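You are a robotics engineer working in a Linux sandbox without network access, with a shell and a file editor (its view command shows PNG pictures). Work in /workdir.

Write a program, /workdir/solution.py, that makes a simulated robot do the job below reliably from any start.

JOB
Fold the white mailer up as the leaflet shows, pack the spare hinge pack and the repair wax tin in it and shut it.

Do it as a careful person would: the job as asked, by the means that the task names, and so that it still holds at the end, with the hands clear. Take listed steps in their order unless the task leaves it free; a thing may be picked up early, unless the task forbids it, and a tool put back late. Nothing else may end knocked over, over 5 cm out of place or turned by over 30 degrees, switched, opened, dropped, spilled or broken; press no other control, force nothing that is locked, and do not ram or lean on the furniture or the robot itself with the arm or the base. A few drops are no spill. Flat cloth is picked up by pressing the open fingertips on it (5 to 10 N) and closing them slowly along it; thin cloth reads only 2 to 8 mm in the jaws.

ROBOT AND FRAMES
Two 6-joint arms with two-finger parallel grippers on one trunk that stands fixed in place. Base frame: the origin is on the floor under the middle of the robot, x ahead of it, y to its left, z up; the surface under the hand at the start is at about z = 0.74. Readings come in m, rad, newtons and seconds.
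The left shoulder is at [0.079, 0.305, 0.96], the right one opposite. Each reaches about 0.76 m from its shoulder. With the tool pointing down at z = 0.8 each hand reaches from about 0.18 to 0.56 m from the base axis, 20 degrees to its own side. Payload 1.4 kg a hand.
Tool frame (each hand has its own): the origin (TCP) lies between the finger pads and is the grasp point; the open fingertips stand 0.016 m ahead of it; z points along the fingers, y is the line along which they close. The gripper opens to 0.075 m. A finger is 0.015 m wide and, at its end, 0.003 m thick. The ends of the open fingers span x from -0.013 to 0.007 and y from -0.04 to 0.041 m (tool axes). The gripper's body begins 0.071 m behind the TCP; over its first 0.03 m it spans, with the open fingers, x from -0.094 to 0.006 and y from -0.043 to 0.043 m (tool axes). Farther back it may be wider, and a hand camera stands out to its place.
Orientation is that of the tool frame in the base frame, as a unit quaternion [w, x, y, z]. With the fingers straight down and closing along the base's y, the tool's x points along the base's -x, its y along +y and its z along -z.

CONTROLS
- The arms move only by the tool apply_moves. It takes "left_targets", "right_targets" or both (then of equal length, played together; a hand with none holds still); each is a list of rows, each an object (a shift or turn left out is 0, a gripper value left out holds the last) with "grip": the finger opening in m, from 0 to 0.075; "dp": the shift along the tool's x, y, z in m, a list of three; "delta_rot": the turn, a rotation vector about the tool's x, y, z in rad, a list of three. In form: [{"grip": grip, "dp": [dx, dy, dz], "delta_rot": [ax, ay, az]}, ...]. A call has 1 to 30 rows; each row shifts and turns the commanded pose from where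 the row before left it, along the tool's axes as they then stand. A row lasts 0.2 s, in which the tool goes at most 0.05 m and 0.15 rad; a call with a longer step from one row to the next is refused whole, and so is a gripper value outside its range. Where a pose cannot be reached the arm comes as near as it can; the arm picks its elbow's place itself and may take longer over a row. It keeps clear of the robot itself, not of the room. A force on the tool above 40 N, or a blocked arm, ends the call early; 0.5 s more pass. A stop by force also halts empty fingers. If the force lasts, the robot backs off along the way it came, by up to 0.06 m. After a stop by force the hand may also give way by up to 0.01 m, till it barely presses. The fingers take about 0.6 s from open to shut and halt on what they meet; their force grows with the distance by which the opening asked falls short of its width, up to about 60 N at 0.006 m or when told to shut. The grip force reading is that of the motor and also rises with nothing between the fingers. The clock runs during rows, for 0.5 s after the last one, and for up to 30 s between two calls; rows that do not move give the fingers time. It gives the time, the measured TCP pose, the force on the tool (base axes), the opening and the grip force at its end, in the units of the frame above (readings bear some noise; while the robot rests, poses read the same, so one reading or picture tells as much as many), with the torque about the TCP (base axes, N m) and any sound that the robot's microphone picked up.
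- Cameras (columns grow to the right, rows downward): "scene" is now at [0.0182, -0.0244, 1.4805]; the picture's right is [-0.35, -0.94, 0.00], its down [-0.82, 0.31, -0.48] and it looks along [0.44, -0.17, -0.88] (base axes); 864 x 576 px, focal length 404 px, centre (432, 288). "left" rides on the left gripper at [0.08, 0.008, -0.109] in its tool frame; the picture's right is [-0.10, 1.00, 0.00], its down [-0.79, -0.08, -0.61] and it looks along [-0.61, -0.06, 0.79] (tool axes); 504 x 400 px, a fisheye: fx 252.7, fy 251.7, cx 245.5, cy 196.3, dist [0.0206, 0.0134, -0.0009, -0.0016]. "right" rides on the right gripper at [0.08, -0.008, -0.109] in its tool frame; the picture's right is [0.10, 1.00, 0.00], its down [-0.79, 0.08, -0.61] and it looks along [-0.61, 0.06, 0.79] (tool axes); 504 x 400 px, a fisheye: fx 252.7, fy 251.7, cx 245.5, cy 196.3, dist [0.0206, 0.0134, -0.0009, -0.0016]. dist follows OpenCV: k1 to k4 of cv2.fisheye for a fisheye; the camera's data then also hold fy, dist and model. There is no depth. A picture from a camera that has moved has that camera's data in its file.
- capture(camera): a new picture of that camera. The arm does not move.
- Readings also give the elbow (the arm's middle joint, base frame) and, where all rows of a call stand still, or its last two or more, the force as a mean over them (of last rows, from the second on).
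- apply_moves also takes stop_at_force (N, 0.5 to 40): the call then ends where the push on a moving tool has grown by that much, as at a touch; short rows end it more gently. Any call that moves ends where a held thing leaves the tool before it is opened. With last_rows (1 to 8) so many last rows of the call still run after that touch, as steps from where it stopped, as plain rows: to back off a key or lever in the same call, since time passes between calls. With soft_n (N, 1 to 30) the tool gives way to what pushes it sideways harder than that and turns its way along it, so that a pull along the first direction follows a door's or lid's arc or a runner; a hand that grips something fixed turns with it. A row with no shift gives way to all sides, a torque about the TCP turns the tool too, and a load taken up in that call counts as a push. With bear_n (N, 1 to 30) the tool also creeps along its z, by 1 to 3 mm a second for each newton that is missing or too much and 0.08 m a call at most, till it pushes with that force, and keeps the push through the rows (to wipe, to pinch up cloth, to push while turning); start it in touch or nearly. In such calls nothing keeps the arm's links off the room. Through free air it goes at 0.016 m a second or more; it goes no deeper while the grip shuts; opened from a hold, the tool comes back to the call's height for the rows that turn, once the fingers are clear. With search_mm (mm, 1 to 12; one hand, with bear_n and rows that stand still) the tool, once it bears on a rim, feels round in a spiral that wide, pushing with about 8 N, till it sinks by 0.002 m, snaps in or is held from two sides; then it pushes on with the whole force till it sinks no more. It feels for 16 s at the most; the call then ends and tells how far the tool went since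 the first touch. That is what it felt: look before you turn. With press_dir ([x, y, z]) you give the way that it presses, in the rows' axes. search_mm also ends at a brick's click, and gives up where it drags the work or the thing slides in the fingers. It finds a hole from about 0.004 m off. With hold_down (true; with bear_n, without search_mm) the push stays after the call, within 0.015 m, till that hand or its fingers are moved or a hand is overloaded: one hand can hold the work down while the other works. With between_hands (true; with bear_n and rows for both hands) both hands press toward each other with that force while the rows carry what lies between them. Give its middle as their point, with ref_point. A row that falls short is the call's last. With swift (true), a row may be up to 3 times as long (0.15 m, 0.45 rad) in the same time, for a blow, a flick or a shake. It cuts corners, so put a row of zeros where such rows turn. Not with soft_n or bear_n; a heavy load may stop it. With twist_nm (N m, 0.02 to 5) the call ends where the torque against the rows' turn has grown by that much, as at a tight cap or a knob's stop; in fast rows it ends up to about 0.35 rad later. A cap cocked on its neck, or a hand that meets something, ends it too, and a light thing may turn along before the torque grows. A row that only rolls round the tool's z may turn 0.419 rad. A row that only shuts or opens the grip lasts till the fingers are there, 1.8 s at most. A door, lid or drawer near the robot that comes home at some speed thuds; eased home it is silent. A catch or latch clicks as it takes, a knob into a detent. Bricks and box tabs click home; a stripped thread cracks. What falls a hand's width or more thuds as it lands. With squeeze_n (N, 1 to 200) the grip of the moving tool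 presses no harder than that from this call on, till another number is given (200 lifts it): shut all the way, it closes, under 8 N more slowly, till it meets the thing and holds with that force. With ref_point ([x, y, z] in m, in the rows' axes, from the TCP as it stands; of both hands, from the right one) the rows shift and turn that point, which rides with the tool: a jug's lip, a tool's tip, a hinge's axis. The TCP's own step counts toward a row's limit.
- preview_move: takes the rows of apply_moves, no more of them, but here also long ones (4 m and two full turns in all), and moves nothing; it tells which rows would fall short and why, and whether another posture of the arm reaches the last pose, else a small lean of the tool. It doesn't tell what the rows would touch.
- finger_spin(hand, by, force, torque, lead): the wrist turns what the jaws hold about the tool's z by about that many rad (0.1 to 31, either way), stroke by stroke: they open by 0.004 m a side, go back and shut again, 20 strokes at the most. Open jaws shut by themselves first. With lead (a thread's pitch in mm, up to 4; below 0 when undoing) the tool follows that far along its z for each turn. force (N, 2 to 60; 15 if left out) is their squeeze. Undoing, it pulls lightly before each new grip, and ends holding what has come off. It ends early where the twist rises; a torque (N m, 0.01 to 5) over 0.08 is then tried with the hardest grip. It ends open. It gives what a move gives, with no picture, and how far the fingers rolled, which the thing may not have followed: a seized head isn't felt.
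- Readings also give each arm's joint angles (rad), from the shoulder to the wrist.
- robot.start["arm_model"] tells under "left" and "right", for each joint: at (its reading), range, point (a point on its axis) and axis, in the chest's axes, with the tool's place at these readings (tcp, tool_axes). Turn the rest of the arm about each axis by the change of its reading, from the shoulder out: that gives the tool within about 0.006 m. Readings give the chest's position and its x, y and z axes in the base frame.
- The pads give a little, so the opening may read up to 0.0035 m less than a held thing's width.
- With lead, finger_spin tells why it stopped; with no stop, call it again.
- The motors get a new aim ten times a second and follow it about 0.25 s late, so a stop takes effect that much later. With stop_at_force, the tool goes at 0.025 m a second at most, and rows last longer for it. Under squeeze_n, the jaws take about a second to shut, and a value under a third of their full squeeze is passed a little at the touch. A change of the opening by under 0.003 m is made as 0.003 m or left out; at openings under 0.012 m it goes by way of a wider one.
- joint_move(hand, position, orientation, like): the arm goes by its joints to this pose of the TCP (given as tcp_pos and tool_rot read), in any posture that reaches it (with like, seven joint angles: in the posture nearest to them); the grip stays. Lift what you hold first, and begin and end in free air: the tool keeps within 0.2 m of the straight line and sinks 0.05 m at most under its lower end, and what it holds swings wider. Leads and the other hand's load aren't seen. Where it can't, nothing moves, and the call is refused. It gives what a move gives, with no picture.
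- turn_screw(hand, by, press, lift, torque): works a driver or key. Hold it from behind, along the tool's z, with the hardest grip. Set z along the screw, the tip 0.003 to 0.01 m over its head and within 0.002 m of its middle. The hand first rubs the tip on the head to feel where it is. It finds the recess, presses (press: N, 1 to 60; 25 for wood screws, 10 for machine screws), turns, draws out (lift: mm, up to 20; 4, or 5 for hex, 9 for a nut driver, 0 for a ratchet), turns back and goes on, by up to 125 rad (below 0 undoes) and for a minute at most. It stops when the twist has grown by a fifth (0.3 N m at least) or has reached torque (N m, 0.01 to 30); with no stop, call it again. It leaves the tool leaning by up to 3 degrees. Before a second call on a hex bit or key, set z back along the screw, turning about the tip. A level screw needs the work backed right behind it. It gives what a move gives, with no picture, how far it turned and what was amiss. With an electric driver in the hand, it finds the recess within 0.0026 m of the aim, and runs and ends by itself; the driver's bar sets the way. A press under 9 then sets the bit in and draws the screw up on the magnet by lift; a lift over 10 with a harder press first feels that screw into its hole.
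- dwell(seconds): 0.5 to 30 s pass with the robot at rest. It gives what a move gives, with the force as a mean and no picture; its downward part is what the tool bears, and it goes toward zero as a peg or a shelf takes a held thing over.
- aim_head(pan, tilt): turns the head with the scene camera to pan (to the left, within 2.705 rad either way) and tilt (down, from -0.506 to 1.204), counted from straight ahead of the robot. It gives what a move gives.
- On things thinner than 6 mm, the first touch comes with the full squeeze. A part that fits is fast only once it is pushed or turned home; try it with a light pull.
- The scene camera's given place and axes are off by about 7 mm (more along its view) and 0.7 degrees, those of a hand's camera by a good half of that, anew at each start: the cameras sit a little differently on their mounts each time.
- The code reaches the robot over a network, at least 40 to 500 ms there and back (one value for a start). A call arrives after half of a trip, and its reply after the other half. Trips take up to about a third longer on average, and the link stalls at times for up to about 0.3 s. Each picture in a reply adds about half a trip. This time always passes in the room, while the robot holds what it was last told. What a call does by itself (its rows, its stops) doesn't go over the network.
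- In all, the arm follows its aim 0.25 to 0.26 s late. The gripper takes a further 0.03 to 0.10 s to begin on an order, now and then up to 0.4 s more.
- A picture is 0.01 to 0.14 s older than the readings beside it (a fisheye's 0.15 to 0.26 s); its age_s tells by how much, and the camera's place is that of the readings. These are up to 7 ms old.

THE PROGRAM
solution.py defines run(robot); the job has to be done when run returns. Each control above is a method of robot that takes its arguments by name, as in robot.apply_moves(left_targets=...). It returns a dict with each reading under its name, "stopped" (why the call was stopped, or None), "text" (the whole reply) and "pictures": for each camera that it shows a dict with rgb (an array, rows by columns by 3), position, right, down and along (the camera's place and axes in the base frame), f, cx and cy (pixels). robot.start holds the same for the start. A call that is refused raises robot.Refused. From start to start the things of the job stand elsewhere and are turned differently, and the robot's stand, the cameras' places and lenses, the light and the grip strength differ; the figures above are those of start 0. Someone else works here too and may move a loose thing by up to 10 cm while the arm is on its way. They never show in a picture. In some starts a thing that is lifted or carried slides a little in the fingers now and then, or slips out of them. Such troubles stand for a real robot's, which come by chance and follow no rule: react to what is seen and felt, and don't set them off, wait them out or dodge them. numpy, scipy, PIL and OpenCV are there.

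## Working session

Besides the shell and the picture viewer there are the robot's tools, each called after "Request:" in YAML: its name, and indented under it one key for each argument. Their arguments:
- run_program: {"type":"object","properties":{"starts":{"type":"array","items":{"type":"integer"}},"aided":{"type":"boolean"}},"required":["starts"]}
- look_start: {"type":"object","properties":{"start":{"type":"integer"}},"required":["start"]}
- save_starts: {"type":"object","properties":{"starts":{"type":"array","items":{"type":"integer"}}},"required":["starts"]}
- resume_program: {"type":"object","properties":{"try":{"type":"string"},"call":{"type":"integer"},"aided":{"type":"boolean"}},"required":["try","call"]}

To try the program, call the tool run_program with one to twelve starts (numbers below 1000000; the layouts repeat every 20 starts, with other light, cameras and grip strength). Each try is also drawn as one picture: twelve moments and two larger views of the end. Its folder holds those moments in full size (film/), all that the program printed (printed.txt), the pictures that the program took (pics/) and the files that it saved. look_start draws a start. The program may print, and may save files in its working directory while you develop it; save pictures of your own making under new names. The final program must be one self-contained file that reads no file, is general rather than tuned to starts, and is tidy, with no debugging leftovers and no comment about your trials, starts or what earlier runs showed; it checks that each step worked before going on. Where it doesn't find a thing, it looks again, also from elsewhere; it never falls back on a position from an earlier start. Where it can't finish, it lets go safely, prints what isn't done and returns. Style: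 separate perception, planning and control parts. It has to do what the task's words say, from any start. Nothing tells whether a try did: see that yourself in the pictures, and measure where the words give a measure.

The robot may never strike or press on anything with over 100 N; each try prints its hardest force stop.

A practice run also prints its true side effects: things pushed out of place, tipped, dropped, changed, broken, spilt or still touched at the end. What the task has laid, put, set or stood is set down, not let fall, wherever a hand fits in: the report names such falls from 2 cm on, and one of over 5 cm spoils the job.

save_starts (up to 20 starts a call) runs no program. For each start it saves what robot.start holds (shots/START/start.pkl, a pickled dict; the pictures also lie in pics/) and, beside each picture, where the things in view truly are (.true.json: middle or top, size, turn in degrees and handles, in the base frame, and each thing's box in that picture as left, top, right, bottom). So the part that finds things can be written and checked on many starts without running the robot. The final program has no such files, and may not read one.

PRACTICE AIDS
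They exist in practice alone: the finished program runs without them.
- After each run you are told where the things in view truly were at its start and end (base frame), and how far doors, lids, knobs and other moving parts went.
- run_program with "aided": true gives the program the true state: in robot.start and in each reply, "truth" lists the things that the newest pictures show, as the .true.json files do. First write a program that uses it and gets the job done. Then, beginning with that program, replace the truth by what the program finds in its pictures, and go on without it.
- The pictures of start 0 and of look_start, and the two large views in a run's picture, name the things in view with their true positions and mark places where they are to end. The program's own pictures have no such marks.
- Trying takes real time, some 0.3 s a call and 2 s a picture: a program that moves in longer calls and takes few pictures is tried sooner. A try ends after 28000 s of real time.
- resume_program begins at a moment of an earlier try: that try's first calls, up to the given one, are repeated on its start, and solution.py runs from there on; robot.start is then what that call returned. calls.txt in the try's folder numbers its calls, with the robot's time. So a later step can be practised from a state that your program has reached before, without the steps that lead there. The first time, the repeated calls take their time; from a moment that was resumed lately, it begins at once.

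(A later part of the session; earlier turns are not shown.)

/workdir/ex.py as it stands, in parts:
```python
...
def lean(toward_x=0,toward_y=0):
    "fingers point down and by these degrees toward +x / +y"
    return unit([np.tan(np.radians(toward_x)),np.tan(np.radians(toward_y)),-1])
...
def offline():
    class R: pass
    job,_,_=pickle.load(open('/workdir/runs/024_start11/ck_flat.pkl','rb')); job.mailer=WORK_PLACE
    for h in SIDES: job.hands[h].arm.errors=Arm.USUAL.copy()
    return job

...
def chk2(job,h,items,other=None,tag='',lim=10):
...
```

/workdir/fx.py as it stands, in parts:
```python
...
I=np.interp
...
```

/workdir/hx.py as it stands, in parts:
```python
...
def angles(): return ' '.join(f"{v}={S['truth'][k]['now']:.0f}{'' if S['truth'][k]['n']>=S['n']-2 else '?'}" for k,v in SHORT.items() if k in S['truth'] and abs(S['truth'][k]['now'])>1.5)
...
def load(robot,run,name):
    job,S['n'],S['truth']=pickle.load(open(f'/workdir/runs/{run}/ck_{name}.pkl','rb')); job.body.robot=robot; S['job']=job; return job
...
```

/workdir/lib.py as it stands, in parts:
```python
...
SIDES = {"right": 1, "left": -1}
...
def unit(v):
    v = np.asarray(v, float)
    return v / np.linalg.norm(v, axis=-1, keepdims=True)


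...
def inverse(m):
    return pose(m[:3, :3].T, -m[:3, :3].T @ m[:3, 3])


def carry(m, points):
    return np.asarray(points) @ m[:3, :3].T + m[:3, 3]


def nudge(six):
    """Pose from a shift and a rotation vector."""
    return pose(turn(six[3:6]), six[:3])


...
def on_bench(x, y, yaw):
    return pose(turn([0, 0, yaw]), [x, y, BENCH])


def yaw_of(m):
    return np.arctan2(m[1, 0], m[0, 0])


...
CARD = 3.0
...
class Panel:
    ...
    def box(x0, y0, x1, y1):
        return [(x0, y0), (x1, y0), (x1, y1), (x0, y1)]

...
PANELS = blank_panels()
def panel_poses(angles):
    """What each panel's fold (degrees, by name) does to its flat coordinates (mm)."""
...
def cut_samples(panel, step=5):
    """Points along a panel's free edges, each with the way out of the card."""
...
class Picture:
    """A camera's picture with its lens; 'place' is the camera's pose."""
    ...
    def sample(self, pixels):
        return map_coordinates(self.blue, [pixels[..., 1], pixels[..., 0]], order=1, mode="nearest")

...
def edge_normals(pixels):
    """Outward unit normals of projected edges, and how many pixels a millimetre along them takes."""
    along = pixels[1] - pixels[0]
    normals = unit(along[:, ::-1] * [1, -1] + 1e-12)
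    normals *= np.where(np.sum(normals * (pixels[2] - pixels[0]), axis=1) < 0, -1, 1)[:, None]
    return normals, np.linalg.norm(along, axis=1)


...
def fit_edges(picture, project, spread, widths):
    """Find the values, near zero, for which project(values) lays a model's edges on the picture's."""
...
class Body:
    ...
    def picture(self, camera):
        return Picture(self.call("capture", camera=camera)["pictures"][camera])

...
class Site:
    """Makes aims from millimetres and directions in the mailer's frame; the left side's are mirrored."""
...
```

```bash
cd /workdir && cat hx.py ex.py fx.py body.py solution.py p.sh build.sh; cat tmp/ov.py
```

```text
"""dev harness: truth, logs, checkpoints"""
import pickle, sys, traceback, time, os
import lib
from lib import *
np.set_printoptions(precision=3,suppress=True,linewidth=220)
S=dict(n=0,truth={},log=[],shots=0,save=False,job=None)
_call=Body.call
def call(self,control,**kw):
    r=_call(self,control,**kw); S['n']+=1
    if 'truth' in r and control=='capture': S['truth'].update({t['name'].replace('white mailer ',''):dict(t,n=S['n']) for t in r['truth']})
    if control=='capture':
        S['shot']=d=r['pictures'][kw['camera']]
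        if S['save']: save(f"{S['n']:03d}{kw['camera'][0]}")
    if 'left_tcp_pos' in r:
        S['last']=r
        for l in r['text'].split('\n'):
            if l.strip() and not l.startswith(('time_s','left_','right_','chest','head pan','left joints allow','right joints allow')): print('  !',S['n'],l[:300])
    return r
Body.call=call
def save(name):
    j=S['job']; d=dict(S['shot'],truth=dict(S['truth']),n=S['n'],head=j.head,mailer=j.mailer,hands=pickle.dumps(j.hands),angles=dict(getattr(j,'angles',{})))
    pickle.dump(d,open(name+'.pkl','wb'))
SHORT={'front wall':'F','back wall':'B','lid':'L','tuck flap':'T'}
for s in ('left','right'):
    for k,v in (('front ear','fe'),('back ear','be'),('outer wall','o'),('wall top','t'),('inner wall','i'),('lid wing','w')): SHORT[s+' '+k]=s[0]+v
def angles(): return ' '.join(f"{v}={S['truth'][k]['now']:.0f}{'' if S['truth'][k]['n']>=S['n']-2 else '?'}" for k,v in SHORT.items() if k in S['truth'] and abs(S['truth'][k]['now'])>1.5)
def st(job,tag='',cap=True,name=None,cam='scene',only=None):
    if cap: job.body.picture(cam)
    if name: save(name)
    m=S['truth'].get('white mailer'); site=Site(job.mailer); o=''
    for h,hand in job.hands.items():
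        if np.abs(hand.goal-PARKED).max()>0.2 and only in (None,h): o+=f" {h[0].upper()}{np.round(site.local(hand.tip())).astype(int).tolist()}m{np.round(job.mailer[:3,:3].T@hand.miss()*1000).astype(int).tolist()}".replace(', ',',')+(f'w{hand.width*1000:.1f}' if hand.grip>0 or hand.width>.001 else '')
    print(S['n'],tag,o,'|',angles() if cap else '',(f"@{m['centre'][0]*1000:.0f},{m['centre'][1]*1000:.0f},{m['centre'][2]*1000:.0f},{m['yaw']:.0f}"+(f" tilt{m['tilt']}" if m.get('tilt') else '')) if m and cap else '')
def ckpt(job,name):
    r=job.body.robot; job.body.robot=None; pickle.dump((job,S['n'],S['truth']),open(f'ck_{name}.pkl','wb')); job.body.robot=r; print('CKPT',name,S['n'])
def load(robot,run,name):
    job,S['n'],S['truth']=pickle.load(open(f'/workdir/runs/{run}/ck_{name}.pkl','rb')); job.body.robot=robot; S['job']=job; return job
def new(robot):
    S['job']=Job(robot); return S['job']
def guard(f):
    def run(robot):
        try: f(robot)
        except Trouble as e: print('TROUBLE',S['n'],e,[x.name+':'+str(x.lineno) for x in traceback.extract_tb(e.__traceback__)][1:-1])
        except Exception: traceback.print_exc(file=sys.stdout)
        print(' '*3000)
    return run
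def trace(job):
    m=Body.send
    def send(self,steps,**k):
        try: m(self,steps,**k)
        finally:
            st(job,'  mv%d'%len(next(iter(steps.values()))),cap=False); print('        F',*[h[0]+str(np.round(job.mailer[:3,:3].T@S['last'][h+'_wrist_force']).astype(int)) for h in steps])
    Body.send=send
from hx import *
Z=np.array([0,0,1.0]); X=np.array([1.0,0,0]); Y=np.array([0,1.0,0])
def arc(crease,out,r,a,off=0):
    out=np.array(out,float)
    return np.array(crease,float)+r*(out*cos(a)+Z*sin(a))+off*(out*sin(a)-Z*cos(a))
def hold(job,name,pt,f=9):
    site=Site(job.mailer,name); a=from_above(job.hands[name].arm,site.point(pt))
    job.come_down({name:a}); job.body.move({name:[a,a.moved(0,push=-f*UP)]},pace=0.012)
def go(job,name,aims,tag='',pace=0.01,pic=None,cap=True,wait=1):
    job.body.move({name:aims},pace=pace,wait=wait); st(job,tag,cap=cap,name=pic)
import body
def lean(toward_x=0,toward_y=0):
    "fingers point down and by these degrees toward +x / +y"
    return unit([np.tan(np.radians(toward_x)),np.tan(np.radians(toward_y)),-1])
def hold(job,name,pt,f=12,along=lean(-20,5),cam=(0.4,-1,0)):
    site=Site(job.mailer,name); a=site.aim(pt,along,cam,grip=0)
    job.come_down({name:a}); job.body.move({name:[a,a.moved(0,push=-f*UP)]},pace=0.012)
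def clear(job):
    Sp=[body.spheres(h,job.hands[h].tool(),job.hands[h].width) for h in SIDES]
    return f"gap{body.gap(*Sp)*1000:.0f} plate{min(map(body.plate_gap,Sp))*1000:.0f}"
def F(job,h='right'): return np.round(job.mailer[:3,:3].T@S['last'][h+'_wrist_force'],1)
def go(job,name,aims,tag='',pace=0.01,pic=None,cap=True,wait=1):
    job.body.move({name:aims},pace=pace,wait=wait); st(job,f'{tag} F{F(job,name).tolist()}'.replace(', ',','),cap=cap,name=pic,only=name)
def crease_torque(job,h,point):
    r=S['last']; Rm=job.mailer[:3,:3].T
    return np.round(Rm@(np.array(r[h+'_ft_torque'])+np.cross(np.array(r[h+'_tcp_pos'])-Site(job.mailer).point(point),r[h+'_wrist_force'])),2)
def PP(name,**ang): return panel_poses({k.replace('_',' '):v for k,v in ang.items()})[name]
def ride(site,M,p,along,cam,**k): return site.aim(carry(M,np.array(p,float)),M[:3,:3]@np.array(along,float),M[:3,:3]@np.array(cam,float),**k)
def chk(job,h,aims,other=None,tag=''):
    o=[]
    for a in aims:
        q=job.hands[h].arm.readings_for(a.tool,0.0)
        if q is None: o.append('--'); continue
        Sp=body.spheres(h,a.tool,a.grip or 0); m=np.minimum(q-JOINT_LOW,JOINT_HIGH-q)
        o.append(f"q{m.argmin()+1}:{m.min():.2f}/p{body.plate_gap(Sp)*1000:.0f}/f{body.floor_gap(Sp)*1000:.0f}"+(f"/g{body.gap(Sp,body.spheres(OTHER[h],other.tool))*1000:.0f}" if other else ''))
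    print(tag,*o)
def offline():
    class R: pass
    job,_,_=pickle.load(open('/workdir/runs/024_start11/ck_flat.pkl','rb')); job.mailer=WORK_PLACE
    for h in SIDES: job.hands[h].arm.errors=Arm.USUAL.copy()
    return job

def poly_dist(P,corners):
    "distance of points (n,3; panel flat mm) to the card"
    c=np.array(corners,float); a=c; b=np.roll(c,-1,0); d=b-a
    t=np.clip(((P[:,None,:2]-a)*d).sum(-1)/(d*d).sum(-1),0,1)
    e=np.linalg.norm(P[:,None,:2]-a-t[...,None]*d,axis=-1).min(1)
    inside=np.array([cv2.pointPolygonTest(c.astype(np.float32),(float(x),float(y)),False)>0 for x,y in P[:,:2]])
    e=np.where(inside,0,e); z=np.maximum(np.abs(P[:,2]-1.5)-1.5,0)
    return np.hypot(e,z)
ABB={n:(''.join(w[0] for w in n.split()) if ' ' in n else n[0].upper()) for n in PANELS}; ABB['base']='O'
def pgaps(mailer,Sp,ang,lim=12):
    P=carry(inverse(mailer),Sp[:,:3])*1000; o={}
    for n,M in panel_poses(ang).items():
        d=poly_dist(carry(inverse(M),P),PANELS[n].corners)-Sp[:,3]*1000
        if d.min()<lim: o[ABB[n]]=(int(round(d.min())),int(d.argmin()))
    return o
def chk2(job,h,items,other=None,tag='',lim=10):
    "items: (label, aim, angles)"
    print(tag)
    for lab,a,ang in items:
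        q=job.hands[h].arm.readings_for(a.tool,0.0)
        if q is None:
            q=job.hands[h].arm.joints(a.tool); print('  ',lab,'--',None if q is None else np.round(q,2)); continue
        Sp=body.spheres(h,a.tool,a.grip or 0); m=np.minimum(q-JOINT_LOW,JOINT_HIGH-q)
        g=pgaps(job.mailer,Sp,ang,lim)
        print('  ',lab,f"q{m.argmin()+1}:{m.min():.2f} p{body.plate_gap(Sp)*1000:.0f} f{body.floor_gap(Sp[Sp[:,3]>.0075])*1000:.0f}"+(f" g{body.gap(Sp,body.spheres(OTHER[h],other.tool,other.grip or 0))*1000:.0f}" if other else ''),' '.join(f'{k}{v[0]}:{body.NAMES[v[1]]}' for k,v in g.items()),np.round(q,1).tolist())
from ex import *
I=np.interp
def out(el,yy=0): return unit([-cos(el),np.tan(np.radians(yy)),-sin(el)])
def ear_handle(job,wall,R='right'):
    S_=Site(job.mailer,R); w={'front':-1,'back':1}[wall]; ear=f'right {wall} ear'
    y0=92*w; c=(104.8,y0,1.5); N=5
    A=lambda p,push=(0,0,0): S_.aim(p,lean(-10,-10 if w<0 else 0),-Y,push=push,grip=0.07,finger=X)
    first=A((174,y0,0)); job.come_down({R:first})
    go(job,R,[first,first.moved(0,push=-2.5*UP)],'touch',pace=0.005,cap=False)
    go(job,R,A((168,y0,0),(-N,0,-2)),'in',pace=0.004,cap=False)
    go(job,R,A((168,y0,0.5),(-N,0,0)),'in',pace=0.004,cap=False)
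    path=[]
    for a in (5,10,20,30,45,60,68):
        d=X*cos(a)+Z*sin(a); t=-X*sin(a)+Z*cos(a)
        path.append(A(arc(c,X,63.3,a)-0.5*Z,-d*N*(1 if a<25 else 0.6 if a<50 else 0.4)+1*t))
    go(job,R,path,'pried',pace=0.008)
    go(job,R,[A((127,y0,70)),A((155,y0,70)),A((185,y0,55))],'off')
    e0,pre,top={'front':(60,10,40),'back':(50,15,66)}[wall]
    E=lambda t,x,g,e=e0: ride(S_,panel_poses({wall:t,ear:e})[ear],(x,107*w,1.5),(-cos(pre),-sin(pre),0),-Y,grip=g)
    go(job,R,[E(0,175,0.05,38),E(0,150,0.04,40),E(0,135,0.03,45),E(0,133,0.012)],'around')
    go(job,R,E(0,133,0.0),'pinch',wait=3)
    go(job,R,[E(t,133,0.0) for t in np.linspace(0,top,5)[1:]],top,pace=0.008,pic=wall+'top')
    go(job,R,[E(0.55*top,133,0.0),E(0.5*top,133,0.02,45),E(0.45*top,180,0.04,38)],'open',pace=0.008)
    P=lambda e,f=0: S_.aim(carry(panel_poses({wall:0.43*top,ear:e})[ear],(148,80*w,3)),lean(-25,-8 if w<0 else 0),-Y,grip=0,push=(0,0,-f))
    go(job,R,[E(0.45*top,200,0.02,50),P(35).moved(UP*0.03),P(35),P(15),P(0,1)],'flat',pace=0.012)
    go(job,R,[P(10).moved(UP*0.06)],'up',pace=0.02)
def front_push(job,R='right'):
    S_=Site(job.mailer,R)
    def W(t,f=1):
        M=PP('front',front=t); N=I(t,[15,45,70],[4,2.5,0])*f; T=4.5*f*I(t,[15,30],[0.5,1])
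        return S_.aim(carry(M,[-25,-I(t,[15,60],[129,121]),I(t,[15,30,60,90],[-11,-10,-5,0])]),lean(-22,15),(1,-0.1,0),grip=0.07,finger=-Y,push=M[:3,:3]@[0,N,T])
    first=W(15,0).moved(S_.way((0,-0.009,0)))
    job.come_down({R:first},hover=0.05); go(job,R,first,'before',pic='f0')
    for ts in ((15,),(25,35),(50,70,90)): go(job,R,[W(t) for t in ts],ts[-1],pace=0.008)
    drive(job,R,[(t,W(t),S_.way(PP('front',front=t)[:3,2])) for t in (102,114,126,138,146,152)],9)
    go(job,R,[W(130,0.5),W(100,0),W(70,0)],'back')
    go(job,R,W(70,0).moved(UP*0.05),'up')
def back_sweep(job,R='right'):
    S_=Site(job.mailer,R)
    def W(t,dx=0,f=1):
        M=PP('back',back=t); y=I(t,[30,80,130],[222,205,128])
        return S_.aim(carry(M,[I(t,[15,30,60,130],[135,130,105,85])+dx,y,I(t,[30,60,120,150],[-15,-20,-8,-3])]),out(I(t,[30,90,150],[18,25,45]),I(t,[30,75],[15,0])),-Y,grip=0,push=M[:3,2]*f*I(t,[30,60,150],[0,200,280])/(y-66))
    go(job,R,[W(30,70).moved(0,free=True),W(20,50),W(20)],'under')
    go(job,R,[W(t) for t in (35,50,65,80)],80,pace=0.012)
    drive(job,R,[(t,W(t),S_.way(PP('back',back=t)[:3,2])) for t in (95,110,122,134,144,152)],9)
    go(job,R,[W(130,f=0.5),W(105,f=0),W(75,f=0),W(70,80,f=0)],'out',pace=0.012,pic='out')

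def drive(job,R,steps,limit):
    extra=0; h=job.hands[R]
    for t,aim,n in steps:
        for _ in range(4):
            go(job,R,aim.moved(0,push=aim.push+extra*n),f'{t} +{extra:.1f}',pace=0.008,pic=f'd{S["n"]}')
            behind=-h.miss()@n; spent=extra>=limit; extra=np.clip(extra+np.clip(behind*400,-3,3),-3,limit)
            if behind<0.004: break
            if spent: return
"""sphere model of the arm"""
from lib import *
from functools import lru_cache
@lru_cache(None)
def grip_spheres(w=0.0):
    S=[]
    for s in (-1,1):
        for z,xs,r,y in ((12,(-3,),4,2),(2,(-3,),5,3),(-10,(-2,-13),6,4),(-22,(-3,-16,-28),8,5),(-36,(-5,-22,-40),10,8),(-52,(-7,-30,-62),12,13)):
            S+=[(x,s*(y+w*500),z,r) for x in xs]
    S+=[(x,y,-84,16) for x in (-78,-44,-10) for y in (-28,0,28)]
    S+=[(-44,0,z,31) for z in (-105,-130,-160)]
    S+=[(x,0,-127,12) for x in (0,25,50,70)]+[(92,0,-120,19)]
    return np.array(S,float)/1000
ARMS={h:Arm(h) for h in SIDES}
NAMES=['f%d'%z for s in (0,1) for z,n in ((4,1),(14,1),(26,2),(38,3),(52,3),(68,3)) for _ in range(n)]+['body']*9+['mot']*3+['stalk']*4+['cam']+['q5']*2+['arm']*14
def spheres(h,M,w=0.0):
    arm=ARMS[h]; q=arm.joints(M)
    _,P,D=arm.links(q); G=grip_spheres(round(float(w),3)); out=-arm.sign*D[4]
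    S=[np.c_[carry(M,G[:,:3]),G[:,3]],np.array([[*(P[4]+out*d),0.032] for d in (0.045,0.068)])]
    d=unit(P[3]-P[2]); fz=turn(D[1]*np.arctan2(0.06,0.245))@np.cross(d,D[1])
    for a,b,r,n in ((P[1],P[2],0.045,5),(P[2]+0.05*fz,P[3],0.036,6),(P[3],P[4],0.036,3)):
        S.append(np.c_[a+(b-a)*np.linspace(0,1,n)[:,None],np.full(n,r)])
    return np.vstack(S)
def gap(A,Bs): return (np.linalg.norm(A[:,None,:3]-Bs[None,:,:3],axis=-1)-A[:,None,3]-Bs[None,:,3]).min()
def plate_gap(S):
    S=S[:-14]; lo=np.array([-0.078,-0.405,0.86]); hi=np.array([0.145,0.405,0.893])
    return (np.linalg.norm(S[:,:3]-np.clip(S[:,:3],lo,hi),axis=1)-S[:,3]).min()
def floor_gap(S,z=0.74): return (S[:,2]-S[:,3]).min()-z
import sys; sys.path.insert(0,'/workdir')
from fx import *
@guard
def run(robot):
    job=load(robot,'042_start11','front2'); job.park('right')
    job.lift_off('left',height=0.02); hold(job,'left',(35,5,3),18,along=lean(-25,15))
    ear_handle(job,'back')
    job.lift_off('left',height=0.08); hold(job,'left',(195,20,3),25,along=lean(-25,0),cam=-Y); ckpt(job,'back1')
    back_sweep(job); job.lift_off('left'); job.park(); st(job,'end',name='end'); ckpt(job,'walls')
for d in $(./last.sh ${1:-1}); do echo "== $d"; tr -s ' ' < $d/printed.txt; done
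cat /workdir/src/[a-z]_*.py > /workdir/lib.py
import sys; sys.path.insert(0,'/workdir')
from ex import *
ims=[]
for f in sys.argv[1:]:
    d=pickle.load(open(f,'rb')); P=Picture(d); P.place=d['head']; hands=pickle.loads(d['hands']); s=2.2
    im=cv2.resize(P.rgb[:,:,::-1].copy(),None,fx=s,fy=s,interpolation=cv2.INTER_CUBIC)
    im=np.clip(255*(im/255.)**0.6,0,255).astype(np.uint8)
    for h,hand in hands.items():
        Sp=body.spheres(h,hand.tool(),hand.width); px=P.pixels(Sp[:,:3]); z=carry(inverse(P.place),Sp[:,:3])[:,2]
        for p,r in zip(px,Sp[:,3]/z*P.focal[0]): cv2.circle(im,tuple(((p+.5)*s).astype(int)),int(r*s),(0,255,255),1,cv2.LINE_AA)
    ims.append(im[int(100*s):int(380*s),int(150*s):int(800*s)])
cv2.imwrite('/workdir/tmp/a.png',np.vstack(ims))
```

```bash
cd /workdir && ls runs/043_start11 runs/043_start11/film | head -70; cat mont.py; cat runs/043_start11/printed.txt | tr -s ' ' | tail -20; python -c "
import json;d=json.load(open('shots/11/pics/000_scene.true.json'))
for t in (d if isinstance(d,list) else d.get('things',d)): print(json.dumps(t)[:420])
"
```

```text
runs/043_start11:
backtop.pkl
calls.txt
ck_back1.pkl
ck_walls.pkl
d188.pkl
d190.pkl
d192.pkl
d194.pkl
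d196.pkl
d198.pkl
d200.pkl
d202.pkl
d204.pkl
end.pkl
film
film.png
out.pkl
pics
printed.txt
solution.py

runs/043_start11/film:
00_237s.png
01_264s.png
02_296s.png
03_314s.png
04_333s.png
05_346s.png
06_370s.png
07_375s.png
08_381s.png
09_384s.png
10_393s.png
11_401s.png
import sys, cv2, numpy as np, pickle
# usage: mont.py out cols scale files...   (file may be path:x0,y0,x1,y1)
out,cols,sc=sys.argv[1],int(sys.argv[2]),float(sys.argv[3]); ims=[]
for f in sys.argv[4:]:
    crop=None
    if ':' in f: f,c=f.split(':'); crop=list(map(int,c.split(',')))
    im=pickle.load(open(f,'rb'))['rgb'][:,:,::-1].copy() if f.endswith('.pkl') else cv2.imread(f)
    if crop: im=im[crop[1]:crop[3],crop[0]:crop[2]]
    im=cv2.resize(im,None,fx=sc,fy=sc,interpolation=cv2.INTER_CUBIC if sc>1 else cv2.INTER_AREA)
    cv2.putText(im,f.split('/')[-1][:-4],(3,13),0,0.45,(0,255,255),1); ims.append(im)
H=max(i.shape[0] for i in ims); W=max(i.shape[1] for i in ims)
M=np.zeros((H*((len(ims)+cols-1)//cols),W*cols,3),np.uint8)
for k,i in enumerate(ims): M[k//cols*H:k//cols*H+i.shape[0],k%cols*W:k%cols*W+i.shape[1]]=i
cv2.imwrite(out,M)
172 66 F[-1.3,3.3,0.0] R[125,61,45]m[2,-2,-3]w2.1 | F=88 B=64 lfe=-25 rfe=-21 rbe=50 @353,-8,741,-91
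175 open F[-2.2,-4.2,1.8] R[165,78,62]m[1,-1,0]w39.7 | F=88 B=27 lfe=-25 rfe=-21 rbe=26 @353,-8,741,-91
177 flat F[0.8,-6.0,3.5] R[148,75,8]m[0,-3,-1] | F=88 B=22 lfe=-25 rfe=-21 @353,-8,741,-91
179 up F[0.5,0.3,-2.3] R[148,74,75]m[1,-1,-1] | F=88 B=22 lfe=-25 rfe=-21 rbe=10 @353,-8,741,-91
CKPT back1 184
186 under F[1.9,5.3,-4.2] R[133,216,37]m[0,-2,-2] | F=88? B=23 lfe=-25 rfe=-21? rbe=10 @353,-8,742,-91
188 80 F[1.7,8.3,-2.3] R[104,110,133]m[5,2,-2] | F=88? B=64 L=3 lfe=-25 lbe=-3 lo=4 lt=3 li=3 rfe=-21? rbe=10 rw=10 @353,-6,767,-91 tilt10
190 95 +0.0 F[1.7,7.0,-0.5] R[97,69,114]m[2,-2,-3] | F=88? B=91 L=4 lfe=-25 rfe=-21? rbe=10 @353,-8,742,-91
192 110 +-0.9 F[1.8,6.6,0.4] R[92,45,94]m[1,0,2] | F=88? B=107 L=4 lfe=-25 rfe=-21? rbe=10 @353,-8,742,-91
194 122 +-0.8 F[0.5,1.7,3.6] R[87,28,70]m[0,-7,1] | F=88? B=124 L=4 lfe=-25 rfe=-21 rbe=3 @353,-8,742,-91
196 134 +-2.8 F[1.2,1.9,3.7] R[85,28,54]m[0,-1,3] | F=88? B=132 L=3 lfe=-25 rfe=-21 @353,-8,742,-91
198 144 +-2.1 F[1.6,6.4,2.3] R[85,24,50]m[0,4,7] | F=88? B=137 L=2 lfe=-25 lbe=-2 rfe=-21 rbe=-2 @353,-8,742,-91
200 144 +0.9 F[0.7,6.2,3.0] R[85,21,47]m[0,1,5] | F=88? B=139 L=2 lfe=-25 lbe=-6 rfe=-21 rbe=-6 @353,-8,741,-91
202 144 +2.8 F[-0.0,5.8,3.4] R[85,19,45]m[0,-1,3] | F=88? B=141 L=2 lfe=-25? lbe=-10 rfe=-21 rbe=-10 @353,-8,741,-91
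204 152 +3.5 F[2.0,7.0,8.0] R[85,16,41]m[0,2,7] | F=88? B=144 L=2 lfe=-25? lbe=-17 rfe=-21 rbe=-18 @353,-8,741,-91
206 152 +6.3 F[1.4,7.4,8.8] R[86,12,38]m[1,-2,3] | F=88? B=147 L=2 lfe=-25? lbe=-24 rfe=-21 rbe=-26 @353,-8,741,-91
208 out F[-3.4,-6.7,1.2] R[183,133,129]m[1,0,0] | F=88? B=147 lfe=-25 lbe=-9 rfe=-21 rbe=-3 @353,-8,742,-91
211 end | F=88? B=147? lfe=-25 lbe=-9? rfe=-21 rbe=-3 @353,-8,741,-91
CKPT walls 211
 
{"name": "white mailer", "centre": [0.395, 0.06, 0.741], "size": [0.216, 0.133, 0.003], "yaw": -97.0, "tilt": 0, "foot_top_z": [0.74, 0.743], "box": [412, 310, 521, 397]}
{"name": "spare hinge pack", "centre": [0.352, 0.373, 0.75], "size": [0.1, 0.052, 0.021], "yaw": -128.0, "tilt": 0, "foot_top_z": [0.74, 0.761], "box": [318, 303, 348, 347]}
{"name": "white mailer inside", "top": [0.399, 0.06, 0.743], "size": [0.172, 0.106], "yaw": -97.0}
{"name": "repair wax tin", "centre": [0.491, -0.223, 0.749], "size": [0.052, 0.052, 0.019], "yaw": -63.0, "tilt": 0, "foot_top_z": [0.74, 0.759], "box": [585, 337, 612, 361]}
{"name": "white mailer left front ear", "centre": [0.315, 0.207, 0.741], "handles": [[0.322, 0.231, 0.741]], "moves": "turns", "axis": [0.99, -0.13, 0.0], "pivot": [0.309, 0.177, 0.741], "now": -0.0, "shut_open": [90.0, 0.0], "box": [380, 345, 413, 378]}
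{"name": "white mailer front wall", "centre": [0.297, 0.073, 0.741], "moves": "turns", "axis": [0.13, 0.99, 0.0], "pivot": [0.329, 0.069, 0.741], "now": 0.0, "shut_open": [90.0, 0.0], "box": [400, 355, 500, 424]}
{"name": "white mailer left outer wall", "centre": [0.413, 0.2, 0.741], "moves": "turns", "axis": [0.99, -0.13, 0.0], "pivot": [0.409, 0.168, 0.741], "now": 0.0, "shut_open": [90.0, 0.0], "box": [388, 300, 438, 354]}
{"name": "white mailer left wall top", "centre": [0.418, 0.236, 0.741], "moves": "turns", "axis": [0.99, -0.13, 0.0], "pivot": [0.417, 0.232, 0.741], "now": 0.0, "shut_open": [90.0, 0.0], "box": [386, 300, 414, 341]}
{"name": "white mailer left inner wall", "centre": [0.422, 0.271, 0.741], "handles": [[0.425, 0.295, 0.741]], "moves": "turns", "axis": [0.99, -0.13, 0.0], "pivot": [0.418, 0.239, 0.741], "now": 0.0, "shut_open": [90.0, 0.0], "box": [366, 296, 412, 340]}
{"name": "white mailer left back ear", "centre": [0.509, 0.181, 0.741], "handles": [[0.508, 0.206, 0.741]], "moves": "turns", "axis": [0.99, -0.13, 0.0], "pivot": [0.507, 0.151, 0.741], "now": 0.0, "shut_open": [90.0, 0.0], "box": [418, 287, 449, 309]}
{"name": "white mailer right front ear", "centre": [0.28, -0.061, 0.741], "handles": [[0.281, -0.085, 0.741]], "moves": "turns", "axis": [-0.99, 0.13, 0.0], "pivot": [0.282, -0.031, 0.741], "now": -0.0, "shut_open": [90.0, 0.0], "box": [490, 397, 527, 431]}
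{"name": "white mailer back wall", "centre": [0.493, 0.048, 0.741], "moves": "turns", "axis": [-0.13, -0.99, 0.0], "pivot": [0.46, 0.052, 0.741], "now": -0.0, "shut_open": [90.0, 0.0], "box": [439, 291, 529, 345]}
{"name": "white mailer right outer wall", "centre": [0.376, -0.079, 0.741], "moves": "turns", "axis": [-0.99, 0.13, 0.0], "pivot": [0.381, -0.047, 0.741], "now": 0.0, "shut_open": [90.0, 0.0], "box": [502, 346, 549, 411]}
{"name": "white mailer right inner wall", "centre": [0.367, -0.15, 0.741], "handles": [[0.364, -0.174, 0.741]], "moves": "turns", "axis": [-0.99, 0.13, 0.0], "pivot": [0.371, -0.118, 0.741], "now": 0.0, "shut_open": [90.0, 0.0], "box": [535, 360, 579, 424]}
{"name": "white mailer right wall top", "centre": [0.372, -0.115, 0.741], "moves": "turns", "axis": [-0.99, 0.13, 0.0], "pivot": [0.372, -0.111, 0.741], "now": 0.0, "shut_open": [90.0, 0.0], "box": [532, 358, 551, 411]}
{"name": "white mailer right back ear", "centre": [0.474, -0.086, 0.741], "handles": [[0.467, -0.11, 0.741]], "moves": "turns", "axis": [-0.99, 0.13, 0.0], "pivot": [0.48, -0.057, 0.741], "now": 0.0, "shut_open": [90.0, 0.0], "box": [521, 324, 552, 355]}
```

```bash
cd /workdir && python mont.py tmp/a.png 1 1.8 runs/043_start11/end.pkl:130,80,780,460; cat > tmp/t1.py <<'E'
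import pickle
d=pickle.load(open('/workdir/runs/043_start11/end.pkl','rb'))
for k,t in d['truth'].items(): print(k,{a:b for a,b in t.items() if a in('now','shut_open','n','handles')})
E
python tmp/t1.py
```

```text
white mailer {'n': 211}
spare hinge pack {'n': 211}
inside {'n': 211}
repair wax tin {'n': 211}
left front ear {'handles': [[0.265, 0.148, 0.768]], 'now': -25.3, 'shut_open': [90.0, 0.0], 'n': 211}
left inner wall {'handles': [[0.357, 0.228, 0.742]], 'now': 0.3, 'shut_open': [90.0, 0.0], 'n': 211}
left wall top {'now': -0.4, 'shut_open': [90.0, 0.0], 'n': 211}
left outer wall {'now': 0.0, 'shut_open': [90.0, 0.0], 'n': 211}
right inner wall {'handles': [[0.349, -0.244, 0.744]], 'now': 0.9, 'shut_open': [90.0, 0.0], 'n': 211}
right wall top {'now': 1.2, 'shut_open': [90.0, 0.0], 'n': 211}
right outer wall {'now': 0.0, 'shut_open': [90.0, 0.0], 'n': 211}
right back ear {'handles': [[0.422, -0.169, 0.768]], 'now': -3.3, 'shut_open': [90.0, 0.0], 'n': 211}
right front ear {'handles': [[0.263, -0.162, 0.768]], 'now': -20.7, 'shut_open': [90.0, 0.0], 'n': 211}
right lid wing {'handles': [[0.428, -0.154, 0.887]], 'now': 1.3, 'shut_open': [90.0, 0.0], 'n': 211}
back wall {'now': 147.3, 'shut_open': [90.0, 0.0], 'n': 206}
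front wall {'now': 88.1, 'shut_open': [90.0, 0.0], 'n': 179}
lid {'now': 1.4, 'shut_open': [90.0, 0.0], 'n': 208}
tuck flap {'handles': [[0.401, -0.009, 0.985]], 'now': -0.0, 'shut_open': [90.0, 0.0], 'n': 190}
left back ear {'handles': [[0.434, 0.149, 0.768]], 'now': -9.2, 'shut_open': [90.0, 0.0], 'n': 208}
left lid wing {'handles': [[0.434, 0.135, 0.887]], 'now': 0.9, 'shut_open': [90.0, 0.0], 'n': 208}
```

View /workdir/tmp/a.png

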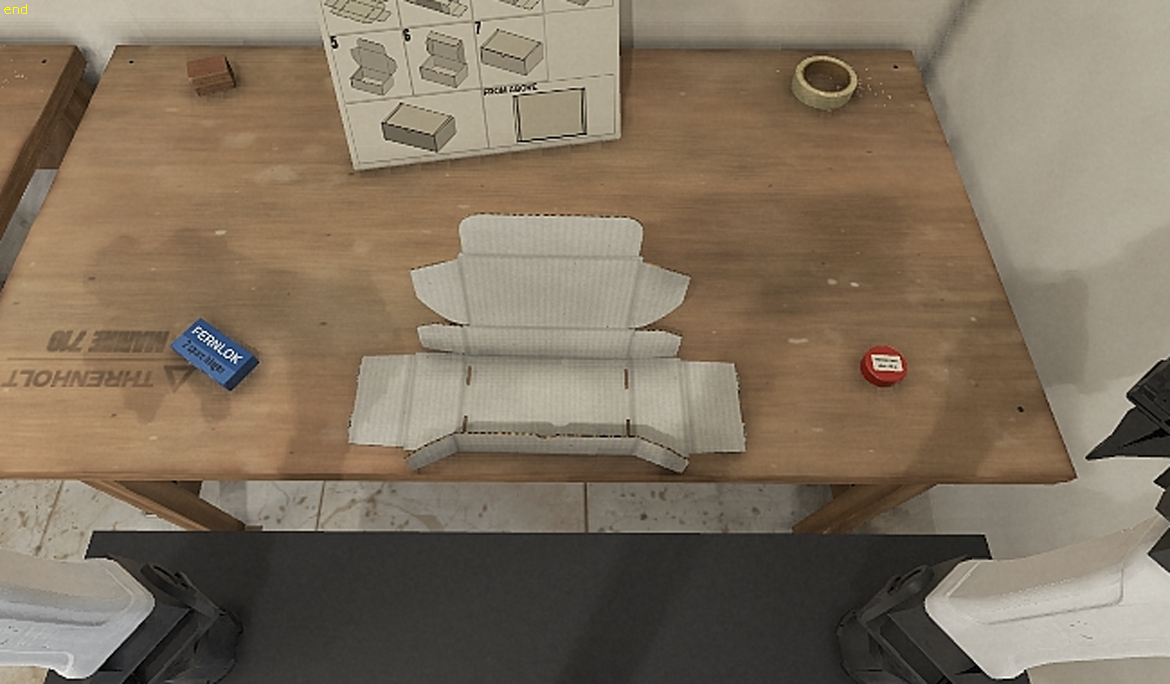

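```bash
cd /workdir && cat > tmp/t2.py <<'E'
import sys; sys.path.insert(0,'/workdir')
from fx import *
job=offline()
for x0 in (0.355,0.39):
    job.mailer=on_bench(x0,0,-np.pi/2); S_=Site(job.mailer); SL=Site(job.mailer,'left')
    base=dict(front=88,back=84)
    H=SL.aim((70,-10,3),lean(-20,15),(1,-0.3,0),grip=0)
    print('=====',x0); chk2(job,'left',[('hold',H,base)])
    it=[]
    for e in (-65,-30,0,45,90,130,168):
        ang=dict(base,**{'right front ear':e}); M=panel_poses(ang)['right front ear']
        g=I(e,[120,168],[0.065,0.012])
        it.append((e,S_.aim(carry(M,[104.8+42,-(66.4+40),-2]),lean(-8,0),(1,0,0),grip=g,finger=Y),ang))
    chk2(job,'right',it,H,'front')
    it=[]
    for e in (-50,-25,0,30,60,90,130,168):
        ang=dict(base,**{'right back ear':e}); M=panel_poses(ang)['right back ear']
        it.append((e,S_.aim(carry(M,[104.8+I(e,[0,90],[52,45]),(66.4+28),-3]),lean(I(e,[0,60,130],[-38,-20,-8]),I(e,[0,60,130],[0,15,32])),(I(e,[0,90],[0.0,1]),I(e,[0,90],[-1,-0.2]),0),grip=0),ang))
    chk2(job,'right',it,H,'back')
E
python tmp/t2.py
```

```text
===== 0.355

   hold q3:0.79 p131 f29 O-1:f4 [0.7, 0.5, 2.3, -0.0, 1.5, -0.6]
front
   -65 q3:0.62 p13 f70 g82 rfe-5:f14 [0.9, 0.2, 2.4, 0.4, 1.5, -0.7]
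   -30 q3:0.60 p28 f70 g89 rfe-5:f14 [0.8, 0.2, 2.5, 0.4, 1.5, -0.8]
   0 q3:0.64 p49 f71 g88 rfe-5:f14 [0.7, 0.2, 2.4, 0.5, 1.5, -0.8]
   45 q3:0.77 p79 f72 g73 rfe-4:f14 [0.7, 0.3, 2.3, 0.5, 1.5, -0.9]
   90 q3:0.90 p94 f73 g41 rfe-1:f4 [0.7, 0.4, 2.2, 0.5, 1.5, -0.8]
   130 q3:0.98 p98 f72 g12 rfe0:f4 [0.8, 0.4, 2.1, 0.6, 1.5, -0.8]
   168 q4:0.97 p104 f72 g-3 F-5:f26 rfe0:f4 [0.8, 0.5, 2.0, 0.6, 1.5, -0.7]
back
   -50 q4:0.87 p208 f44 g204 rbe-5:f14 [0.1, 0.9, 1.5, 0.7, 0.9, 0.1]
   -25 q5:0.87 p191 f45 g209 rbe-5:f14 [0.1, 0.9, 1.6, 0.6, 0.9, 0.1]
   0 q5:0.87 p170 f48 g206 rbe-3:f14 [0.1, 0.8, 1.7, 0.6, 0.9, 0.1]
   30 q5:1.06 p137 f55 g183 rw-4:body rbe-3:f14 [0.2, 0.6, 2.0, 0.4, 1.1, -0.1]
   60 q3:0.87 p139 f60 g107 rw-3:body rbe-4:f26 [0.4, 0.4, 2.2, 0.2, 1.4, -0.5]
   90 q3:0.77 p150 f59 g55 rbe-5:f26 [0.6, 0.4, 2.3, 0.0, 1.6, -0.8]
   130 q3:0.83 p126 f55 g9 rbe0:f4 [0.8, 0.5, 2.2, -0.1, 1.9, -0.7]
   168 q3:0.96 p149 f52 g-8 B9:f4 rbe0:f4 [0.8, 0.6, 2.1, -0.0, 1.9, -0.7]
===== 0.39

   hold q3:0.93 p165 f29 O-1:f4 [0.6, 0.6, 2.1, 0.1, 1.4, -0.7]
front
   -65 q3:0.72 p48 f70 g82 rfe-5:f14 [0.8, 0.3, 2.3, 0.5, 1.5, -0.8]
   -30 q3:0.71 p63 f70 g90 rfe-5:f14 [0.7, 0.2, 2.3, 0.5, 1.5, -0.9]
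   0 q3:0.76 p84 f71 g90 rfe-5:f14 [0.6, 0.3, 2.3, 0.5, 1.5, -0.9]
   45 q3:0.90 p114 f72 g78 rfe-4:f14 [0.6, 0.4, 2.2, 0.5, 1.5, -1.0]
   90 q4:0.95 p129 f73 g48 rfe-1:f4 [0.7, 0.5, 2.0, 0.6, 1.5, -0.9]
   130 q4:0.93 p133 f72 g18 rfe0:f4 [0.7, 0.5, 1.9, 0.6, 1.5, -0.8]
   168 q4:0.92 p139 f72 g2 F-5:f26 rfe0:f4 [0.8, 0.5, 1.9, 0.6, 1.5, -0.8]
back
   -50 q4:0.73 p243 f44 g204 rbe-5:f14 [0.1, 1.1, 1.2, 0.8, 0.9, 0.1]
   -25 q4:0.76 p226 f45 g209 rbe-5:f14 [0.1, 1.0, 1.3, 0.8, 0.9, 0.1]
   0 q4:0.83 p205 f48 g206 rbe-3:f14 [0.1, 0.9, 1.5, 0.7, 0.9, 0.1]
   30 q5:1.06 p172 f55 g183 rw-4:body rbe-3:f14 [0.2, 0.7, 1.8, 0.4, 1.1, -0.1]
   60 q3:1.03 p174 f60 g107 rw-3:body rbe-4:f26 [0.4, 0.5, 2.0, 0.2, 1.4, -0.5]
   90 q3:0.90 p184 f59 g55 rbe-5:f26 [0.6, 0.5, 2.2, 0.1, 1.6, -0.9]
   130 q3:0.94 p160 f55 g9 rbe0:f4 [0.7, 0.5, 2.1, -0.0, 1.8, -0.8]
   168 q3:1.08 p183 f52 g-2 B9:f4 rbe0:f4 [0.7, 0.6, 2.0, 0.0, 1.8, -0.8]
```

```bash
cd /workdir && cat > px.py <<'E'
"""articulated perception (draft)"""
from lib import *

def within(corners, points, margin=0.0):
    """Whether flat points lie in an anticlockwise convex outline."""
    corners = np.array(corners, float)
    outward = unit(np.roll(corners, -1, 0) - corners)[:, ::-1] * [1, -1]
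    return np.all(points[..., :2] @ outward.T < np.sum(corners * outward, axis=1) + margin, axis=-1)

def rim(name):
    """Points round a panel, the way out of the card at each, and whether the card is cut there."""
    panel = PANELS[name]
    borders = [panel.corners + panel.corners[:1]] + (panel.cuts if name == "base" else [])
    points, outward = cut_samples(replace(panel, cuts=borders), 4)
    joined = [other for key, other in PANELS.items() if key == panel.parent or other.parent == name]
    return points, outward, ~np.any([within(other.corners, points + outward, 1.5) for other in joined], axis=0)

RIMS = {name: rim(name) for name in PANELS}

def family(name):
    return [name] + [member for key, panel in PANELS.items() if panel.parent == name for member in family(key)]

def nearest_card(poses, eye, points):
    """How far along each ray from the eye through a point the first panel lies (1 at the point)."""
    nearest = np.full(len(points), np.inf)
    for name, m in poses.items():
        start, rays = carry(inverse(m), eye), (points - eye) @ m[:3, :3]
        reach = (CARD / 2 - start[2]) / (rays[:, 2] + 1e-9)
        nearest = np.where(within(PANELS[name].corners, start + reach[:, None] * rays), np.minimum(nearest, reach), nearest)
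    return nearest

def dark_edges(angles, eye, names=PANELS):
    """The edges at which white card is seen against its own cut face or the bench: by panel, in flat coordinates."""
    poses, edges, tests = panel_poses(angles), {}, []
    for name in names:
        points, outward, cut = RIMS[name]
        view = unit(carry(inverse(poses[name]), eye) - points)
        points = points * [1, 1, view[0, 2] > 0]
        along = np.cross([0, 0, 1], outward)
        beside = unit(np.cross(along, view)) * np.sign(view[0, 2])
        edges[name] = np.stack([points, points + along, points + beside])
        dark = cut & (np.sum(view * outward, axis=1) > 0.35)
        tests.append((carry(poses[name], points - outward + view), carry(poses[name], points + 5 * beside), dark))
    inside, outside, dark = map(np.concatenate, zip(*tests))
    hits = nearest_card(poses, eye, np.vstack([inside, outside])).reshape(2, -1)
    shown = np.split((hits[0] > 1) & (dark | np.isinf(hits[1])), np.cumsum([len(RIMS[name][0]) for name in names]))
    return {name: edges[name][:, keep] for name, keep in zip(names, shown)}

def edge_pixels(picture, place, angles, edges):
    poses = panel_poses(angles)
    points = np.concatenate([carry(poses[name], flat) for name, flat in edges.items()], axis=1)
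    return picture.pixels(carry(place, points / 1000))

def eye_of(picture, place):
    return carry(inverse(place), picture.place[:3, 3]) * 1000

def agreement(picture, place, angles, names=PANELS, width=1.5):
    pixels = edge_pixels(picture, place, angles, dark_edges(angles, eye_of(picture, place), names))
    normals, scale = edge_normals(pixels)
    step = np.log(picture.sample(pixels[0] - width * normals) / picture.sample(pixels[0] + width * normals))
    return np.sum((np.clip(step / 0.25, -1, 1) - 0.35) * scale)

def refine(picture, place, angles, spreads, widths=(3, 2, 1.5, 1, 1), shift=0.01):
    names = list(spreads)
    def state(v):
        return place @ nudge([v[0], v[1], 0, 0, 0, v[2]]), {**angles, **{n: angles.get(n, 0) + a for n, a in zip(names, v[3:])}}
    edges = dark_edges(angles, eye_of(picture, place))
    fit = fit_edges(picture, lambda v: edge_pixels(picture, *state(v), edges), [shift, shift, 6 * shift, *spreads.values()], widths)
    return *state(fit.values), fit

def draw(picture, place, angles, s=3, box=(280, 130, 590, 370), color=(0, 0, 255)):
    im = cv2.resize(picture.rgb[box[1]:box[3], box[0]:box[2], ::-1].copy(), None, fx=s, fy=s, interpolation=cv2.INTER_CUBIC)
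    for p in edge_pixels(picture, place, angles, dark_edges(angles, eye_of(picture, place)))[0]:
        cv2.circle(im, tuple(np.round((p - box[:2] + .5) * s - .5).astype(int)), 1, color, -1)
    return im

TRUE = {'front': 'front wall', 'back': 'back wall', 'lid': 'lid', 'tuck': 'tuck flap'}
for s in SIDES:
    TRUE.update({f'{s} {a}': f'{s} {b}' for a, b in (('front ear', 'front ear'), ('back ear', 'back ear'), ('outer', 'outer wall'), ('top', 'wall top'), ('inner', 'inner wall'), ('wing', 'lid wing'))})
def true_angles(truth, n=None):
    return {k: truth[v]['now'] for k, v in TRUE.items() if v in truth and (n is None or truth[v]['n'] >= n)}
E
cat > tmp/t3.py <<'E'
import sys,pickle,time; sys.path.insert(0,'/workdir')
from px import *
d=pickle.load(open('/workdir/runs/043_start11/end.pkl','rb')); P=Picture(d); P.place=d['head']
A=true_angles(d['truth']); A['back']=85; T=dict(A)
t=time.time(); pl,A,f=refine(P,d['mailer'],A,{k:10 for k in A}); pl,A,f=refine(P,pl,A,{k:10 for k in A},(1.5,1,1)); print(time.time()-t,f.matched.mean(),pl[:2,3],np.degrees(yaw_of(pl)))
sd=np.sqrt(np.diag(np.linalg.inv(f.information)))
for k,s in zip(A,sd[3:]): print(k,round(A[k],1),T[k],round(s,1))
t=time.time(); print(agreement(P,pl,A),time.time()-t)
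cv2.imwrite('/workdir/tmp/a.png',draw(P,pl,A,4))
E
python tmp/t3.py
```

```text
0.07916665077209473 0.8897058823529411 [ 0.35532722 -0.00358957] -91.24918797813999
front 87.2 88.1 0.6
back 84.4 85 0.9
lid 0.4 1.4 1.3
tuck 1.2 -0.0 1.8
right front ear -21.0 -20.7 1.4
right back ear -3.2 -3.3 2.0
right outer -0.6 0.0 2.5
right top 1.9 1.2 7.7
right inner 1.8 0.9 7.4
right wing 2.0 1.3 1.9
left front ear -25.3 -25.3 1.8
left back ear -9.0 -9.2 1.6
left outer -0.5 0.0 2.4
left top 0.8 -0.4 7.4
left inner 1.2 0.3 7.5
left wing 2.0 0.9 1.9
139.4030406949767 0.00520777702331543
```

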